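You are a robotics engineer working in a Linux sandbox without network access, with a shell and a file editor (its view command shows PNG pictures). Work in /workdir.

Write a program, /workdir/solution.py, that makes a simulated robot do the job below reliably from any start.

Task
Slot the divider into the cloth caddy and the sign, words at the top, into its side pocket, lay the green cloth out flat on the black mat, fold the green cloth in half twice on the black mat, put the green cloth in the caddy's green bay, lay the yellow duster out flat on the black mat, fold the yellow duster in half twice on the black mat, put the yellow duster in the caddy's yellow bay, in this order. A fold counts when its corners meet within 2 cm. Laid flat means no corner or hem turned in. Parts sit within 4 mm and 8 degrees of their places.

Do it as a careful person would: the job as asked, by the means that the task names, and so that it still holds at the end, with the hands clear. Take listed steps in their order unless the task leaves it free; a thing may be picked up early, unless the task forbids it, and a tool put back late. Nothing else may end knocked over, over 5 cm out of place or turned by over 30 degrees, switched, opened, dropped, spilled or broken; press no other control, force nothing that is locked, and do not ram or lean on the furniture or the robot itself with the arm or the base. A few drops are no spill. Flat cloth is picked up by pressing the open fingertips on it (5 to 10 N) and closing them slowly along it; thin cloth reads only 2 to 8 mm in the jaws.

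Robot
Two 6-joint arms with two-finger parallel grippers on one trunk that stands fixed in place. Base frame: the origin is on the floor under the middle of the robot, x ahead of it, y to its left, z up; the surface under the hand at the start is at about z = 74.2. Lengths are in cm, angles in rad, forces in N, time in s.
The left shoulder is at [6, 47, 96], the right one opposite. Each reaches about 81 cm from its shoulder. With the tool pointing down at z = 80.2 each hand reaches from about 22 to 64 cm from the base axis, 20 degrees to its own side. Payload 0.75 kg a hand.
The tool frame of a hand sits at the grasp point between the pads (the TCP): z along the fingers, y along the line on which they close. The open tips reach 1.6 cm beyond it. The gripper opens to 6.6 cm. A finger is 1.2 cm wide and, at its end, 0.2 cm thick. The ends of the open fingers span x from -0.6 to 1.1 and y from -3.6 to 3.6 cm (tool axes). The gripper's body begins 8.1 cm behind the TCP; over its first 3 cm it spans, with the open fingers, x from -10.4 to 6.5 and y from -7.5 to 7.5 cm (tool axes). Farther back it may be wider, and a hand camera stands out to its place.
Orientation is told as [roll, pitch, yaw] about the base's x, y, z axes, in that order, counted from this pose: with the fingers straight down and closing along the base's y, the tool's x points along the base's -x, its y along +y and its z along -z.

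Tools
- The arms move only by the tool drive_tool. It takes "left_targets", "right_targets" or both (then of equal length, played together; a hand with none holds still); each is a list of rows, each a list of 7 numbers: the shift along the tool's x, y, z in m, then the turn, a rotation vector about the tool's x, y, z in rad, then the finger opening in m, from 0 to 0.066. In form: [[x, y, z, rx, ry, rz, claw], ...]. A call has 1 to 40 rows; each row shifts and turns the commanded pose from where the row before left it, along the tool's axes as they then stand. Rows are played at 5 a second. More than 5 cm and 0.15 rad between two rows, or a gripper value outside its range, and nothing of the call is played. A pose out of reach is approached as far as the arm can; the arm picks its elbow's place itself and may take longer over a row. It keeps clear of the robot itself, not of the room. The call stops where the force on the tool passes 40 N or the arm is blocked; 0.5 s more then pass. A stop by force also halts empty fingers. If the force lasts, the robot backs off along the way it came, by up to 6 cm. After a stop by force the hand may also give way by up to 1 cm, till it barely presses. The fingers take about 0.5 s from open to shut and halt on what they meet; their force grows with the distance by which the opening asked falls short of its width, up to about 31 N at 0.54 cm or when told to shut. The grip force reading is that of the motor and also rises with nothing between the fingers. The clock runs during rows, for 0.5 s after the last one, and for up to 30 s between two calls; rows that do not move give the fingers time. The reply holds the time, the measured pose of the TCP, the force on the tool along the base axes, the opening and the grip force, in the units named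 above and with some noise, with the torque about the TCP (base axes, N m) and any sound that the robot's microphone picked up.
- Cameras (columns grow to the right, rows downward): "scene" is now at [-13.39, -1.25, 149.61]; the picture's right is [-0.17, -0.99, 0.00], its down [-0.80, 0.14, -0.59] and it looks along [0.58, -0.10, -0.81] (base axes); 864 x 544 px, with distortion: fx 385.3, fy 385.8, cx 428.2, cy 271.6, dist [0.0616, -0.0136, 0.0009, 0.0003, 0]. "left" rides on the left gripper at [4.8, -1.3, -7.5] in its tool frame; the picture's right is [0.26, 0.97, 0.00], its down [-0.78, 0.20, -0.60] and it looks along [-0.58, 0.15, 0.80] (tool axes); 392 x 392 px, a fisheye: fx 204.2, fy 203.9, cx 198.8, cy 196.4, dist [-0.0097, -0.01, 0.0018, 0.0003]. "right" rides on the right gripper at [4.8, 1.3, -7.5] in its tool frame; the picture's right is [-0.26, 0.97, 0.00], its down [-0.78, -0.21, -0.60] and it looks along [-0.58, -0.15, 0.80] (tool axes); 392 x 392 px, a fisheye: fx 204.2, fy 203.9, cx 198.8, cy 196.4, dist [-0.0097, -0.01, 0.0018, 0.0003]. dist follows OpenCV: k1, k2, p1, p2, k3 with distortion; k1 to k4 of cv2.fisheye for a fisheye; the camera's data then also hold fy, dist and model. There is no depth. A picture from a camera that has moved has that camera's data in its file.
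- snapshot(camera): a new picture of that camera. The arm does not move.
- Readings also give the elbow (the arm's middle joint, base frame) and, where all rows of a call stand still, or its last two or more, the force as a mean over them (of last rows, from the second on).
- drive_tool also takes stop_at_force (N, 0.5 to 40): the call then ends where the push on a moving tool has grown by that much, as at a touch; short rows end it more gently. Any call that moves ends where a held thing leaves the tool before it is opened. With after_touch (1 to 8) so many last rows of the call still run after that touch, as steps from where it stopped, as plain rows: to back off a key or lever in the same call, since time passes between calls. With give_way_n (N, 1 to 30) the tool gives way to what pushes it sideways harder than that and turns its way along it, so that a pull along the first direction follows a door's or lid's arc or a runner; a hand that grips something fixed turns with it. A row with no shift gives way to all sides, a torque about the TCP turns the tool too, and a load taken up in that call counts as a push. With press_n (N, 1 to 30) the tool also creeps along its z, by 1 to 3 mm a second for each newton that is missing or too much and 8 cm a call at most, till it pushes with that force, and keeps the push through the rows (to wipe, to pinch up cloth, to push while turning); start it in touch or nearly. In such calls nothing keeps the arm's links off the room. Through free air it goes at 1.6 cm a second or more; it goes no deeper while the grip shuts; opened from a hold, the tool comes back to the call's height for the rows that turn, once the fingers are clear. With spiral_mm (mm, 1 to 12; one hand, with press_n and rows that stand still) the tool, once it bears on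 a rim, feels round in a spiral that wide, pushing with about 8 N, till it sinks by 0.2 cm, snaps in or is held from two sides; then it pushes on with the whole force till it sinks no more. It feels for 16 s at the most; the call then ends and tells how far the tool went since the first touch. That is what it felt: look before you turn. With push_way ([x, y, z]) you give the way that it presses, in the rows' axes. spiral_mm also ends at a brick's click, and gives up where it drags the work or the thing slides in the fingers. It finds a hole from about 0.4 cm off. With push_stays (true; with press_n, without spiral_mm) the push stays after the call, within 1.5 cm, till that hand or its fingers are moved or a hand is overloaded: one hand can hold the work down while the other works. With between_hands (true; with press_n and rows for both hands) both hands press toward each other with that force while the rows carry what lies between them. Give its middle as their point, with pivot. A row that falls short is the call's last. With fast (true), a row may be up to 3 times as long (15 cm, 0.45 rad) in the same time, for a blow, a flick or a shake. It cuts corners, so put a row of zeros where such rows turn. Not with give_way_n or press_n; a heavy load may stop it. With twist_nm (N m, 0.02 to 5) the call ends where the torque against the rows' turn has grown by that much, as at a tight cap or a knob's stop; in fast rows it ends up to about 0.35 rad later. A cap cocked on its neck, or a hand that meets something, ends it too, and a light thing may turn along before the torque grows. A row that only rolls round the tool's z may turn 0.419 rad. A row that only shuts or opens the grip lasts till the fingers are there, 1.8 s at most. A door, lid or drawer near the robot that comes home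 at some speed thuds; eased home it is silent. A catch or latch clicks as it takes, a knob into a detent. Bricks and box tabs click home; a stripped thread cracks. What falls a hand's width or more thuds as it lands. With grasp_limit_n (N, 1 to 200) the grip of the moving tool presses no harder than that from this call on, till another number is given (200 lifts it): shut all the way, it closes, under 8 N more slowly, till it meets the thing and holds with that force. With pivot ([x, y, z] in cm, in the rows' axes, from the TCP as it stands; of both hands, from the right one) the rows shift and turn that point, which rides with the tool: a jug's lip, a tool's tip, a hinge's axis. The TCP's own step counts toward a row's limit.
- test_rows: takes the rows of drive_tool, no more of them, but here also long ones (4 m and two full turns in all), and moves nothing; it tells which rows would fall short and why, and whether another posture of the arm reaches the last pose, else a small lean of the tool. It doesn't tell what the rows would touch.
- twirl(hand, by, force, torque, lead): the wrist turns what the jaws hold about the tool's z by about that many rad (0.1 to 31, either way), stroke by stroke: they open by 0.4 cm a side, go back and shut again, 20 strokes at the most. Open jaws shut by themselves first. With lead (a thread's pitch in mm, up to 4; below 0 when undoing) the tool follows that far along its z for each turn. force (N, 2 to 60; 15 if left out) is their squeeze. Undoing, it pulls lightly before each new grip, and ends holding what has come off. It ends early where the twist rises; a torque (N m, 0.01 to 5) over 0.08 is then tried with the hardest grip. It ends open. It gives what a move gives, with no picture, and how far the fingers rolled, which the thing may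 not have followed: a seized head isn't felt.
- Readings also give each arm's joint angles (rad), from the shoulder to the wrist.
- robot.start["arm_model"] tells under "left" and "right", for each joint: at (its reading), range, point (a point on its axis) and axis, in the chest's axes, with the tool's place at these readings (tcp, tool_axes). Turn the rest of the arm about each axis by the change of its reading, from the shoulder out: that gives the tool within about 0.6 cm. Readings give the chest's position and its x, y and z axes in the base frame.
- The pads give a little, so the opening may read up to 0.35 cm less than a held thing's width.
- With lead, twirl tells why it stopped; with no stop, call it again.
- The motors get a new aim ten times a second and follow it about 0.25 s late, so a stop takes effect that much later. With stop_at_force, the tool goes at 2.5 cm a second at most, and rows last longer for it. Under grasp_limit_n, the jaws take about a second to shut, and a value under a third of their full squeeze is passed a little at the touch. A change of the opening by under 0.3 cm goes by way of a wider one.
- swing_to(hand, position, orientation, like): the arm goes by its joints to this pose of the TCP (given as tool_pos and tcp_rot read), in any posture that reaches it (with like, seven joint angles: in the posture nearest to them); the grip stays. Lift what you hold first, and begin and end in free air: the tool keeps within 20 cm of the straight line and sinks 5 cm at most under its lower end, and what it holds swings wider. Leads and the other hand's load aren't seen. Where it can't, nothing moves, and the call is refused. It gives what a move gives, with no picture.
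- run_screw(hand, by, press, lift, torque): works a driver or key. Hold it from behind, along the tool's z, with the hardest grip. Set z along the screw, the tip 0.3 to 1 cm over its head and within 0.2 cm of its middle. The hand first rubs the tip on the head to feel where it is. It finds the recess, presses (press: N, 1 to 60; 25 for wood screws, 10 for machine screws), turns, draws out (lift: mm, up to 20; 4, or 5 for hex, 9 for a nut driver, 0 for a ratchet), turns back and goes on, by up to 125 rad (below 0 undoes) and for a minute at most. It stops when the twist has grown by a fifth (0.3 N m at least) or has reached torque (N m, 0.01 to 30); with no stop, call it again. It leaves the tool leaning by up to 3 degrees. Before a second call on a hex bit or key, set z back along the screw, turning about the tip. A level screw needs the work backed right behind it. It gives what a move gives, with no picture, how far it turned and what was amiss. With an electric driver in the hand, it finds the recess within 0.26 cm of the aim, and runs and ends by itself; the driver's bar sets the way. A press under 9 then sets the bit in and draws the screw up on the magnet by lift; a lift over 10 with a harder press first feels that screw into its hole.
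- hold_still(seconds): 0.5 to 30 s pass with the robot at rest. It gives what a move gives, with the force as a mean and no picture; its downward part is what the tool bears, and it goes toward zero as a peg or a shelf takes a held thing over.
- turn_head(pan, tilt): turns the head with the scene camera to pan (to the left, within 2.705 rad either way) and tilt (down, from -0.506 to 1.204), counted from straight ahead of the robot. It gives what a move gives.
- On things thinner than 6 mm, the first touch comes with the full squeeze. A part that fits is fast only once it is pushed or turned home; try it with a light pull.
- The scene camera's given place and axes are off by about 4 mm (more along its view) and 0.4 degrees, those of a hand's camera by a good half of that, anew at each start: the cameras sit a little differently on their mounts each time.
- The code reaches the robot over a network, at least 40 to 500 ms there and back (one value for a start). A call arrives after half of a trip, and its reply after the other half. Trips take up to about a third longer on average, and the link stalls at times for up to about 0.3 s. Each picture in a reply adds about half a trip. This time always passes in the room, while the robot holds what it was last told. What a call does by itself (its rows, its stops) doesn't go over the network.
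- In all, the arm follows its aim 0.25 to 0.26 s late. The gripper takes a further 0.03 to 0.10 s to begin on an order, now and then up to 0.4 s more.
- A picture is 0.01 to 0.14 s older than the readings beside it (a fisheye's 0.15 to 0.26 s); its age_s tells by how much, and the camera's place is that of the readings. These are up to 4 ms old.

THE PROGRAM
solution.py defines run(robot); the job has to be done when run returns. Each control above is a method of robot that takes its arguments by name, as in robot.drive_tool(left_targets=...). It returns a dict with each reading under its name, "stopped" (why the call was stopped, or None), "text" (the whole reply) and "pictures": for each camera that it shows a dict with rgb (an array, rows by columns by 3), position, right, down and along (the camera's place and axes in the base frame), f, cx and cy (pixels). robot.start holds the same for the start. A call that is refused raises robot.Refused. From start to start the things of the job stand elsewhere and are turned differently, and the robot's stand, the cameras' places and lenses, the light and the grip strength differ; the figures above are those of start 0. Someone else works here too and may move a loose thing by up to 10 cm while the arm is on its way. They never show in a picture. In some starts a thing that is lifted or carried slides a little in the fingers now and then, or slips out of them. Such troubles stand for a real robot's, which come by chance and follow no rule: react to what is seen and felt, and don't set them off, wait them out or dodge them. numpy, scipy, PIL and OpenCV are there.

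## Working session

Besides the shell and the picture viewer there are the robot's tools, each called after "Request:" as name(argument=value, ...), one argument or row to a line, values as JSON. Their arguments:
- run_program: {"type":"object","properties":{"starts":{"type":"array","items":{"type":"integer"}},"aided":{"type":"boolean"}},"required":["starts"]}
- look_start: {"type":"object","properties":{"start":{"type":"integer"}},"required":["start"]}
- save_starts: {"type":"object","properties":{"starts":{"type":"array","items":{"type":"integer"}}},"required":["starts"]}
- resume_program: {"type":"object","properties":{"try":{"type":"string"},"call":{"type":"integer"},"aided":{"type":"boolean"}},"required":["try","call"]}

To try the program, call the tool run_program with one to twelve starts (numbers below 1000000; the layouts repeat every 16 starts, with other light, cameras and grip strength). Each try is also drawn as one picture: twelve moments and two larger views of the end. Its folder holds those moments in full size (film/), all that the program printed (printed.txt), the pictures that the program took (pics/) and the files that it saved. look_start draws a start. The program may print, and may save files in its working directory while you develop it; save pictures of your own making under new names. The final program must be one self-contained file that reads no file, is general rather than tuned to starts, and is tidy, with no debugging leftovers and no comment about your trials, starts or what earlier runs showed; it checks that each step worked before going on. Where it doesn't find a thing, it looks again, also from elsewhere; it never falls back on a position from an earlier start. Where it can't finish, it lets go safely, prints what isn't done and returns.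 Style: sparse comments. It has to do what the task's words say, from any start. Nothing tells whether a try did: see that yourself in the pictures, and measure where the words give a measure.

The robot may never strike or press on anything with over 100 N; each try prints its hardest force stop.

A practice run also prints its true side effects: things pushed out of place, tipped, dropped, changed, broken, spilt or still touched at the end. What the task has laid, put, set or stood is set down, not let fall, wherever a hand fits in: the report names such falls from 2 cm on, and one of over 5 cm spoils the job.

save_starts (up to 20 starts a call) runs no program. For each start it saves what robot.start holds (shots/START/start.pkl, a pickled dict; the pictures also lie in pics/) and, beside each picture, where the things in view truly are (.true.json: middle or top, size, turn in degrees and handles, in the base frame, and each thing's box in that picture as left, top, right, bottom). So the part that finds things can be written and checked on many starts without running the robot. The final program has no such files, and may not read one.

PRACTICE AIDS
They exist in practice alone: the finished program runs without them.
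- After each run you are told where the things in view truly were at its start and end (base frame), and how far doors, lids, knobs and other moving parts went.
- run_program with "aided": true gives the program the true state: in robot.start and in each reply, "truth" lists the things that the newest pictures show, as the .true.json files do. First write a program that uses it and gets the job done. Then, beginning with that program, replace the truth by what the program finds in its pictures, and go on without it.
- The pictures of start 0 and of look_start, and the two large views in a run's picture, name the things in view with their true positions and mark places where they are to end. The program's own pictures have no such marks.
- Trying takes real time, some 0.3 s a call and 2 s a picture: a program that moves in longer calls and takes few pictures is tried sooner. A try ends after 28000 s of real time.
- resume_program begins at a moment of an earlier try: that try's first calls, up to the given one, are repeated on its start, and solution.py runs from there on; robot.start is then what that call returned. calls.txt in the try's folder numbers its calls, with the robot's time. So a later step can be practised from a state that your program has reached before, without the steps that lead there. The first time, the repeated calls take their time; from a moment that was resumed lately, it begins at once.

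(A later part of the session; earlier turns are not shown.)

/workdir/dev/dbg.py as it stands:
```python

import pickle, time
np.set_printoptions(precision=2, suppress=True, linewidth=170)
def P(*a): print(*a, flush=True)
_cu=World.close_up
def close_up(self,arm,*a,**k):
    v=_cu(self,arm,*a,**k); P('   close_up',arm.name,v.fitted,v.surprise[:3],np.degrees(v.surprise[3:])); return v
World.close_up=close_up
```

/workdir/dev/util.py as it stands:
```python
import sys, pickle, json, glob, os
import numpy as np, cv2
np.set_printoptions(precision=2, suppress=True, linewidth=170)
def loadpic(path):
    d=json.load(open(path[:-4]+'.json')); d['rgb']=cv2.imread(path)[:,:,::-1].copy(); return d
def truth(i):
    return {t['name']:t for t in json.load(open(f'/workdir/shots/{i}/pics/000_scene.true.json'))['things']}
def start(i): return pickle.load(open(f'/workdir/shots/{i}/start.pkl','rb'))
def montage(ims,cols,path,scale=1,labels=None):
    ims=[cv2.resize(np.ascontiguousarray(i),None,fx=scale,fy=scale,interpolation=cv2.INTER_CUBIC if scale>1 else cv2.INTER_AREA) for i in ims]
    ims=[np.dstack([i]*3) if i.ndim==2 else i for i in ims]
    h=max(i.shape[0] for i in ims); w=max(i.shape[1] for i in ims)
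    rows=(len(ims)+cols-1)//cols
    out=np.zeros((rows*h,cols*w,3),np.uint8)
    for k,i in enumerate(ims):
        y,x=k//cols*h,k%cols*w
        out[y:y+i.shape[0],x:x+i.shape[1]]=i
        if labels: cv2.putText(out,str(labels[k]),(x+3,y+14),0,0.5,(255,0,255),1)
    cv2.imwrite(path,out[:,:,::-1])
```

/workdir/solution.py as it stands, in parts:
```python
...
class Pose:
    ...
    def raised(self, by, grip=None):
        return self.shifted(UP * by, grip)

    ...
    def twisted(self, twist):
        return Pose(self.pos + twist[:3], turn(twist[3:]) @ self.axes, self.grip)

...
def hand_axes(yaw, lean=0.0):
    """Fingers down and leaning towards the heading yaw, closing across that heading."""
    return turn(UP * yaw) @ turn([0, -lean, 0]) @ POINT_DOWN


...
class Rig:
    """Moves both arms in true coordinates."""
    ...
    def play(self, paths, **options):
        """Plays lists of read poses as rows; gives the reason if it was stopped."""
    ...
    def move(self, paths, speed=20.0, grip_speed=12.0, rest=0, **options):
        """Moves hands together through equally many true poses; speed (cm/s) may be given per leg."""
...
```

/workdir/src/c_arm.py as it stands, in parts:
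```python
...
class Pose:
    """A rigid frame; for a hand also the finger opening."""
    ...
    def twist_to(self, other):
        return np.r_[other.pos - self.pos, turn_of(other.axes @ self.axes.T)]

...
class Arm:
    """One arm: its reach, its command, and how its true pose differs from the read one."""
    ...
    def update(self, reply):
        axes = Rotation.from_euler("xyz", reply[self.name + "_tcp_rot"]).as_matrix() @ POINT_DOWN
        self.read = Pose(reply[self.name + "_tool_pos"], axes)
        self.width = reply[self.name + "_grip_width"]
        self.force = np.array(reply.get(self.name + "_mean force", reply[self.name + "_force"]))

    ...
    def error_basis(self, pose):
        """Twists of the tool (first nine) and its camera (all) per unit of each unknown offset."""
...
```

```bash
cd /workdir; cat > dev/t7.py <<'EOF'
from util import *
for f in sorted(glob.glob('/workdir/src/[a-d]_*.py')): exec(open(f).read())
import matplotlib
EOF
python3 -c "import matplotlib; print(matplotlib.__version__)"; cat > dev/t7.py <<'EOF'
from util import *
for f in sorted(glob.glob('/workdir/src/[a-d]_*.py')): exec(open(f).read())
rows=[]
for st in (1,2,8,13):
    log,scene,tr,am=pickle.load(open(f'/workdir/runs/004_start{st}/log.pkl','rb'))
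    s=start(st); arms={h:Arm(h,s) for h in('left','right')}; prev=None
    for k,(h,r,cmd,p) in enumerate(log):
        a=arms[h]; a.update(r); J=a.error_basis(a.read)[:,:6]
        lag=np.linalg.solve(J,a.read.twist_to(Pose(*cmd)))
        tau=-J.T@np.r_[a.force/100,r[h+'_ft_torque']]
        if k!=13:
            rows.append(np.r_[lag,tau])
            if st in (1,2) and k<13: print(st,h[0],'lag mrad',(lag*1000).round(0),'tau',tau, np.round(r[h+'_joint angles'],2)[[0,1,3,4,5,6]])
R=np.array(rows)
for i in range(6): c=np.polyfit(R[:,i],R[:,6+i],1); print(i,c,np.std(np.polyval(c,R[:,i])-R[:,6+i]),np.percentile(R[:,i]*1000,[0,10,25,50,75,90,100]))
EOF
cd dev; python3 t7.py
```

```text
1 r lag mrad [  8.  10. -24. -11.  10.  15.] tau [-0.11 -0.43 -1.83  0.1  -1.06  0.14] [0.29 0.11 1.82 0.01 1.22 0.28]
1 r lag mrad [ -4.   7. -16. -13.   5.   3.] tau [-0.18 -0.37 -1.81 -0.09 -1.1  -0.05] [0.27 0.35 1.79 0.01 1.   0.26]
1 r lag mrad [  1.   4.  -4. -17.  -5.   8.] tau [ 0.11 -0.4  -2.01  0.01 -1.15 -0.07] [0.02 0.37 1.75 0.02 1.02 0.02]
1 r lag mrad [  4.   4.  -6. -12.  -0.  15.] tau [-0.09 -0.17 -1.37  0.07 -0.91  0.09] [0.25 0.39 1.68 0.02 1.07 1.81]
1 r lag mrad [  3.   1.  -1. -12.  -6.   6.] tau [ 0.11 -0.32 -1.87  0.13 -1.2   0.03] [0.25 0.53 1.49 0.01 1.32 1.82]
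1 r lag mrad [ -5. -20.  10. -11.  -6.  -4.] tau [-0.23 -0.38  1.52 -0.14  1.23 -0.08] [ 0.26  0.42  1.66  0.01  1.08 -1.31]
1 r lag mrad [ -5.   2.  -6. -16.  -7.  10.] tau [-0.11 -0.58 -2.22 -0.05 -1.42  0.02] [ 0.22  0.5   1.48  0.01  0.97 -0.59]
1 r lag mrad [  7.  -5.   4. -15.  -6.  21.] tau [0.03 0.03 1.58 0.16 1.01 0.11] [0.35 0.06 2.14 0.01 0.95 0.33]
1 r lag mrad [ 6.  5. -5. -8. -3. 15.] tau [ 0.07 -0.39 -2.03  0.06 -1.15  0.06] [0.77 0.3  1.79 0.01 1.05 0.76]
1 r lag mrad [ 4.  4. -1. -4. -3. -2.] tau [ 0.13 -0.21 -0.88  0.03 -0.52 -0.05] [ 0.77  0.3   1.79  0.    1.05 -0.42]
1 r lag mrad [ -5.   6.  -1.  -8. -12.   9.] tau [-0.08 -0.3  -1.95 -0.02 -1.3   0.04] [ 0.66  0.5   1.48  0.01  0.86 -0.05]
1 r lag mrad [ -2.   1.  -2. -14. -10.  13.] tau [ 0.02 -0.2  -1.85  0.03 -1.13  0.03] [0.47 0.6  1.42 0.02 0.64 0.46]
1 r lag mrad [ -1.   1.   3.   5. -10. -10.] tau [ 0.1  -0.09 -1.8  -0.06 -1.08 -0.07] [ 0.93  0.53  1.5  -0.    0.62  0.24]
2 r lag mrad [ -1.  -1. -13.  19.   0.  -5.] tau [ 0.12 -0.34 -1.69  0.06 -1.05  0.06] [ 0.53  0.24  1.64 -0.02  1.28  0.53]
2 r lag mrad [ -4.  -2. -11.  21.  -0. -15.] tau [ 0.09 -0.51 -2.05 -0.06 -1.26 -0.06] [ 0.49  0.47  1.61 -0.02  1.08  0.5 ]
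2 r lag mrad [ -2. -26.  11.  19.  -3. -14.] tau [-0.07  0.04  2.02 -0.05  1.36 -0.04] [ 0.26  0.44  1.68 -0.02  1.04  0.27]
2 r lag mrad [ 2. -4. -6. 20. -2. -3.] tau [ 0.02 -0.49 -2.08  0.06 -1.25  0.07] [ 0.46  0.51  1.5  -0.02  1.14  2.04]
2 r lag mrad [  2.   0. -13.  18.   4.  -5.] tau [ 0.07 -0.43 -1.96  0.02 -1.3  -0.02] [ 0.46  0.65  1.3  -0.02  1.4   2.04]
2 r lag mrad [ -5. -26.   6.  20.  -1. -13.] tau [-0.37 -0.01  2.   -0.11  1.41 -0.03] [ 0.47  0.53  1.49 -0.02  1.14 -1.09]
2 r lag mrad [ -5.  -2.  -6.  18. -12.   0.] tau [-0.12 -0.5  -2.2   0.01 -1.55  0.07] [ 0.4   0.61  1.3  -0.02  1.05 -0.4 ]
2 r lag mrad [  0. -19.   3.  26.  -3. -14.] tau [-0.08 -0.14  1.63  0.14  1.08  0.11] [ 0.61  0.21  1.96 -0.02  1.    0.62]
2 r lag mrad [ -1. -12.  -3.  24.  -6.  -7.] tau [ 0.09 -0.49 -1.99  0.07 -1.24  0.04] [ 0.93  0.54  1.42 -0.02  1.2   0.93]
2 r lag mrad [ -1. -15.  -1.  25.  -5. -16.] tau [ 0.03  0.   -0.75 -0.1  -0.63 -0.07] [ 0.93  0.54  1.42 -0.02  1.2  -0.26]
2 r lag mrad [ -2. -12.  -3.  21.  -9.  -0.] tau [-0.07 -0.5  -2.07 -0.02 -1.62  0.05] [ 0.79  0.75  1.07 -0.02  1.04  0.09]
2 r lag mrad [  0.  -5.  -9.  19. -11.   3.] tau [ 0.18 -0.66 -2.38  0.06 -1.68  0.05] [ 0.61  0.78  1.1  -0.02  0.79  0.61]
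2 r lag mrad [ -3. -16.  -3.  27. -15. -13.] tau [-0.14 -0.71 -2.42 -0.08 -1.78 -0.08] [ 1.02  0.85  0.96 -0.03  0.87  0.33]
0 [18.33  0.02] 0.12955072950236418 [-9.13 -5.13 -2.93  0.6   3.88  5.29 12.15]
1 [-4.71 -0.37] 0.3215523342618534 [-26.42 -17.71 -13.2    0.47   4.04   7.95  14.89]
2 [148.29  -0.53] 1.1430108289048957 [-24.5  -11.46  -6.47  -2.19   3.66   7.66  17.85]
3 [0.18 0.01] 0.08151920875339348 [-22.8  -14.18 -11.38  -2.02   7.78  19.18  27.15]
4 [49.83 -0.3 ] 1.0494978014936929 [-21.53 -10.68  -6.91  -3.14   0.03   2.16   9.81]
5 [ 5.01 -0.  ] 0.05297150454622024 [-16.29 -12.33  -4.71   2.04   6.83  11.55  20.53]Traceback (most recent call last):
  File "<string>", line 1, in <module>
    import matplotlib; print(matplotlib.__version__)
    ^^^^^^^^^^^^^^^^^
ModuleNotFoundError: No module named 'matplotlib'
```

```bash
cd /workdir; cat > dev/p_play.py <<'EOF'
def run(robot):
    rig=Rig(robot); a=rig.right; log=[]
    for p in (Pose([48,-38,88],hand_axes(np.pi/2,0.1),3),Pose([52,-10,90],hand_axes(0.7,0.3),3)):
        rig.move({a:[p.raised(8),p]}); base=a.aim; J=a.error_basis(base)[:,:6]
        amp=np.array([1,2,2,1,1,1.5])*1e-3
        for s in [4,8,12,16,14,12,10,8,6,4,2,0,-2,-4,-6,-8,-6,-4,-2,0,2,4,6,8,9,9,9]:
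            rig.play({a:[base.twisted(J@(amp*s))]*2})
            q=np.linalg.solve(J,base.twist_to(a.read))*1000
            log.append(np.r_[s,q,amp*s*1000-q,a.force])
    np.save('log.npy',np.array(log))
EOF
cat src/[a-d]_*.py dev/dbg.py dev/p_play.py > solution.py
```

```text
(no output)
```

Request:
run_program(
  starts=[5,6],
)

```text
start 5: the program ran to its end; ended at 58 s after 56 calls; force stops 0; side effects: none; picture: runs/006_start5/film.png
truly, at the start (base frame, cm): red divider middle [43.9, -0.2, 76.7], turned -58.0 degrees; white sign middle [56.0, -16.7, 77.7], turned -87.0 degrees; green cloth middle [33.7, 26.4, 76.7], its own corners [[39.6, 34.0, 74.8], [31.0, 29.6, 74.3], [26.1, 21.7, 74.3], [40.2, 34.3, 76.1]], 20% lying open; black mat top [47.7, -6.5, 74.2], turned -90.0 degrees; caddy's green bay top [38.4, -36.0, 74.4], turned -90.0 degrees; yellow duster middle [59.9, 22.6, 75.5], its own corners [[60.9, 30.7, 74.1], [64.0, 18.7, 74.1], [60.6, 22.3, 78.0], [54.4, 32.9, 74.2]], 29% lying open; caddy's yellow bay top [57.6, -36.0, 74.4], turned -90.0 degrees; cloth caddy middle [48.0, -37.0, 76.0], turned -90.0 degrees
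truly, at the end (base frame, cm): red divider middle [43.9, -0.2, 76.7], turned -58.0 degrees; white sign middle [56.0, -16.7, 77.7], turned -87.0 degrees; green cloth middle [33.7, 26.4, 76.7], its own corners [[39.6, 34.0, 74.8], [31.0, 29.6, 74.3], [26.1, 21.7, 74.3], [40.2, 34.3, 76.1]], 20% lying open; black mat top [47.7, -6.5, 74.2], turned -90.0 degrees; caddy's green bay top [38.4, -36.0, 74.4], turned -90.0 degrees; yellow duster middle [59.9, 22.6, 75.5], its own corners [[60.9, 30.7, 74.1], [64.0, 18.7, 74.1], [60.6, 22.3, 78.0], [54.4, 32.9, 74.2]], 29% lying open; caddy's yellow bay top [57.6, -36.0, 74.4], turned -90.0 degrees; cloth caddy middle [48.0, -37.0, 76.0], turned -90.0 degrees

start 6: the program ran to its end; ended at 65 s after 56 calls; force stops 0; side effects: none; picture: runs/006_start6/film.png
truly, at the start (base frame, cm): red divider middle [54.7, -0.6, 76.7], turned -116.0 degrees; white sign middle [42.1, -18.2, 77.7], turned -108.0 degrees; green cloth middle [37.4, 25.9, 76.9], its own corners [[43.6, 32.6, 74.4], [35.0, 28.3, 74.3], [30.1, 21.3, 74.7], [41.3, 35.4, 78.7]], 20% lying open; black mat top [47.7, -6.5, 74.2], turned -90.0 degrees; caddy's green bay top [38.4, -36.0, 74.4], turned -90.0 degrees; yellow duster middle [56.7, 24.0, 75.5], its own corners [[58.2, 31.0, 74.1], [60.7, 19.9, 74.1], [59.5, 19.0, 77.2], [52.8, 35.1, 74.2]], 31% lying open; caddy's yellow bay top [57.6, -36.0, 74.4], turned -90.0 degrees; cloth caddy middle [48.0, -37.0, 76.0], turned -90.0 degrees
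truly, at the end (base frame, cm): red divider middle [54.7, -0.6, 76.7], turned -116.0 degrees; white sign middle [42.1, -18.2, 77.7], turned -108.0 degrees; green cloth middle [37.4, 25.9, 76.9], its own corners [[43.6, 32.6, 74.4], [35.0, 28.3, 74.3], [30.1, 21.3, 74.7], [41.3, 35.4, 78.7]], 20% lying open; black mat top [47.7, -6.5, 74.2], turned -90.0 degrees; caddy's green bay top [38.4, -36.0, 74.4], turned -90.0 degrees; yellow duster middle [56.7, 24.0, 75.5], its own corners [[58.2, 31.0, 74.1], [60.7, 19.9, 74.1], [59.5, 19.0, 77.2], [52.8, 35.1, 74.2]], 31% lying open; caddy's yellow bay top [57.6, -36.0, 74.4], turned -90.0 degrees; cloth caddy middle [48.0, -37.0, 76.0], turned -90.0 degrees
```

```bash
cd /workdir; python3 -c "
import numpy as np
np.set_printoptions(precision=1,suppress=True,linewidth=200)
a=np.load('runs/006_start5/log.npy'); b=np.load('runs/006_start6/log.npy')
print(np.c_[a[:27,:7],a[27:,1:7],b[:27,1:7]])
for L in (a[:27],a[27:],b[:27],b[27:]): print(L[3,7:13],L[15,7:13],L[23,7:13],(L[3,7:13]-L[15,7:13])/2)
"
```

```text
[[  4.    1.6   1.1  -0.3  18.4   8.1  -5.7   4.3   5.4  -1.2   4.6   5.9   6.7  -0.1   6.9  -0.3  17.2   7.2  -2.4]
 [  8.    1.4   9.9   9.5  19.1  10.8   1.8   4.7  13.7   5.9   6.8   9.6   7.9   3.4  13.8   8.4  22.8   9.8  -1.4]
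 [ 12.    3.1  16.5  20.9  28.1   7.4   3.1   7.1  21.2  10.9  12.8  16.1   9.4   7.9  23.8  19.9  27.3  10.    5.7]
 [ 16.    9.3  26.9  23.1  28.4  16.3   8.8  11.3  29.1  20.9  15.6  16.3  12.2  11.   30.5  22.2  32.1  15.2   7.3]
 [ 14.   10.1  28.1  22.1  23.5  13.5  12.1  11.9  29.   22.   16.7  19.3  15.3  10.6  29.5  22.3  32.6  20.1   6.7]
 [ 12.    9.7  27.7  22.8  26.   15.   10.4  11.6  29.   22.3  14.8  18.9  14.9  11.1  29.7  23.   30.9  14.4   8. ]
 [ 10.    9.8  27.3  23.1  25.5  11.1  10.7  11.3  29.9  19.8  13.3  16.6  13.3  10.4  29.5  23.1  30.9   6.5   7.4]
 [  8.    9.6  27.6  21.7  25.4   6.    3.7  11.7  30.   14.7  10.9  20.5  14.8  10.5  28.9  23.8  22.7   6.7   6.7]
 [  6.    9.1  26.9  22.   25.4   6.4   3.3  11.3  30.   12.2  11.3  14.1  14.1  10.5  28.   23.1  22.6   8.4   6.9]
 [  4.    7.9  26.9  17.   23.3   6.5   4.7   9.6  28.6  12.1   6.4   9.4  10.9   7.3  25.   16.2  22.6   5.5   2.7]
 [  2.    7.4  21.2  14.7  18.3  -1.7   3.6   8.7  28.4  11.4   0.9   3.2   9.6   3.1  21.6  15.1  23.8   4.5  -3.6]
 [  0.    6.4  18.2   9.9  14.6   0.4  -3.8   5.3  20.5   9.2   1.3  -0.6   6.2   1.3  20.    6.9  13.7   3.7  -3.3]
 [ -2.    2.6  16.6   0.3  11.6   3.2  -6.    5.4  21.7  -1.6  -6.8   5.8   7.3   1.1  16.8   4.1  13.3   0.6  -3.7]
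 [ -4.    1.7   8.8  -0.4   8.7  -7.   -6.5   2.8  17.8  -2.3  -4.8  -0.7   4.8  -1.5  10.    1.2  13.3  -2.7 -14.3]
 [ -6.   -0.9   5.8  -2.4   6.7  -6.6  -7.6  -2.8  13.2  -7.7  -1.8  -2.5 -10.4  -5.3   7.3  -0.6  14.4  -4.9 -18.1]
 [ -8.   -5.1   3.7  -7.    6.6  -6.6 -11.1  -3.   10.2 -14.8  -3.5  -8.5  -9.7  -4.3   6.1  -8.2  13.   -3.1 -17.5]
 [ -6.   -5.1   3.7  -7.7   6.7  -4.9 -11.1  -2.9  10.9 -17.2  -5.7  -0.8  -9.5  -5.2   2.3  -6.8  14.2  -8.6 -19.7]
 [ -4.   -5.2   2.7  -6.4   7.8  -5.3 -11.8  -3.6  10.1 -15.5  -3.2  -1.7 -11.3  -5.2   2.3  -6.8  14.2  -8.6 -19.7]
 [ -2.   -4.1   2.9  -7.1   8.1  -2.1  -8.7  -3.4  10.7  -8.4  -1.2  -4.3  -5.6  -5.5   3.4  -6.7  14.9  -4.5 -13.5]
 [  0.   -5.    3.2  -2.   13.3  -6.  -11.7  -3.5  10.6  -6.9  -1.3  -0.8  -5.6  -4.8   4.3  -5.6  13.4  -1.5 -11.2]
 [  2.   -3.    4.3   1.1  12.2  -2.3  -7.6  -3.5  10.3  -5.6   3.9   3.4  -7.2  -5.4   3.6  -1.1  20.6   4.9 -13.9]
 [  4.   -3.3   3.7   3.5  18.7   0.8  -7.3  -3.4  11.1   6.7   8.7   0.5  -7.5   0.4   7.    0.4  19.5   6.5  -7.1]
 [  6.   -1.2   8.3   6.2  18.1   2.7  -6.7   0.5  11.2   6.5   8.7  10.5  -1.9   3.2   9.7   5.3  18.3   3.5  -1.5]
 [  8.    3.1  12.5  10.7  19.1   6.4  -1.9   3.7  14.5   8.7   6.7  12.    4.1   4.6  12.   15.8  23.8   8.9  -0.3]
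 [  9.    3.9  15.3  11.9  21.4   8.7   1.4   3.7  15.   12.8  11.4  12.4   4.8   5.9  13.5  15.9  21.9   9.3   2.8]
 [  9.    3.5  15.4  12.5  21.5   8.3  -1.1   4.   15.1  13.3  11.3  11.8   5.1   6.2  13.3  17.   22.    8.4   3. ]
 [  9.    3.5  16.   12.3  21.6   8.9  -1.3   3.9  14.9  14.   12.   11.3   2.8   6.2  13.4  17.7  22.    7.7   3. ]]
[  6.7   5.1   8.9 -12.4  -0.3  15.2] [ -2.9 -19.7  -9.  -14.6  -1.4  -0.9] [  4.9   3.5   5.3 -11.1   1.6  13.9] [ 4.8 12.4  8.9  1.1  0.5  8.1]
[ 4.7  2.9 11.1  0.4 -0.3 11.8] [ -5.  -26.2  -1.2  -4.5   0.5  -2.3] [ 4.3  1.5  7.3  1.3 -4.   7.9] [ 4.9 14.5  6.2  2.5 -0.4  7. ]
[  5.    1.5   9.8 -16.1   0.8  16.7] [ -3.7 -22.1  -7.8 -21.   -4.9   5.5] [  3.4   4.    0.2 -15.8  -0.9  12.3] [ 4.4 11.8  8.8  2.4  2.8  5.6]
[ 5.8  3.2  6.9 -5.8  1.6  8.9] [ -4.  -23.6  -0.5  -4.8  -8.7  -6.9] [ 6.2  4.2  4.5 -6.  -1.9  5.5] [ 4.9 13.4  3.7 -0.5  5.2  7.9]
```

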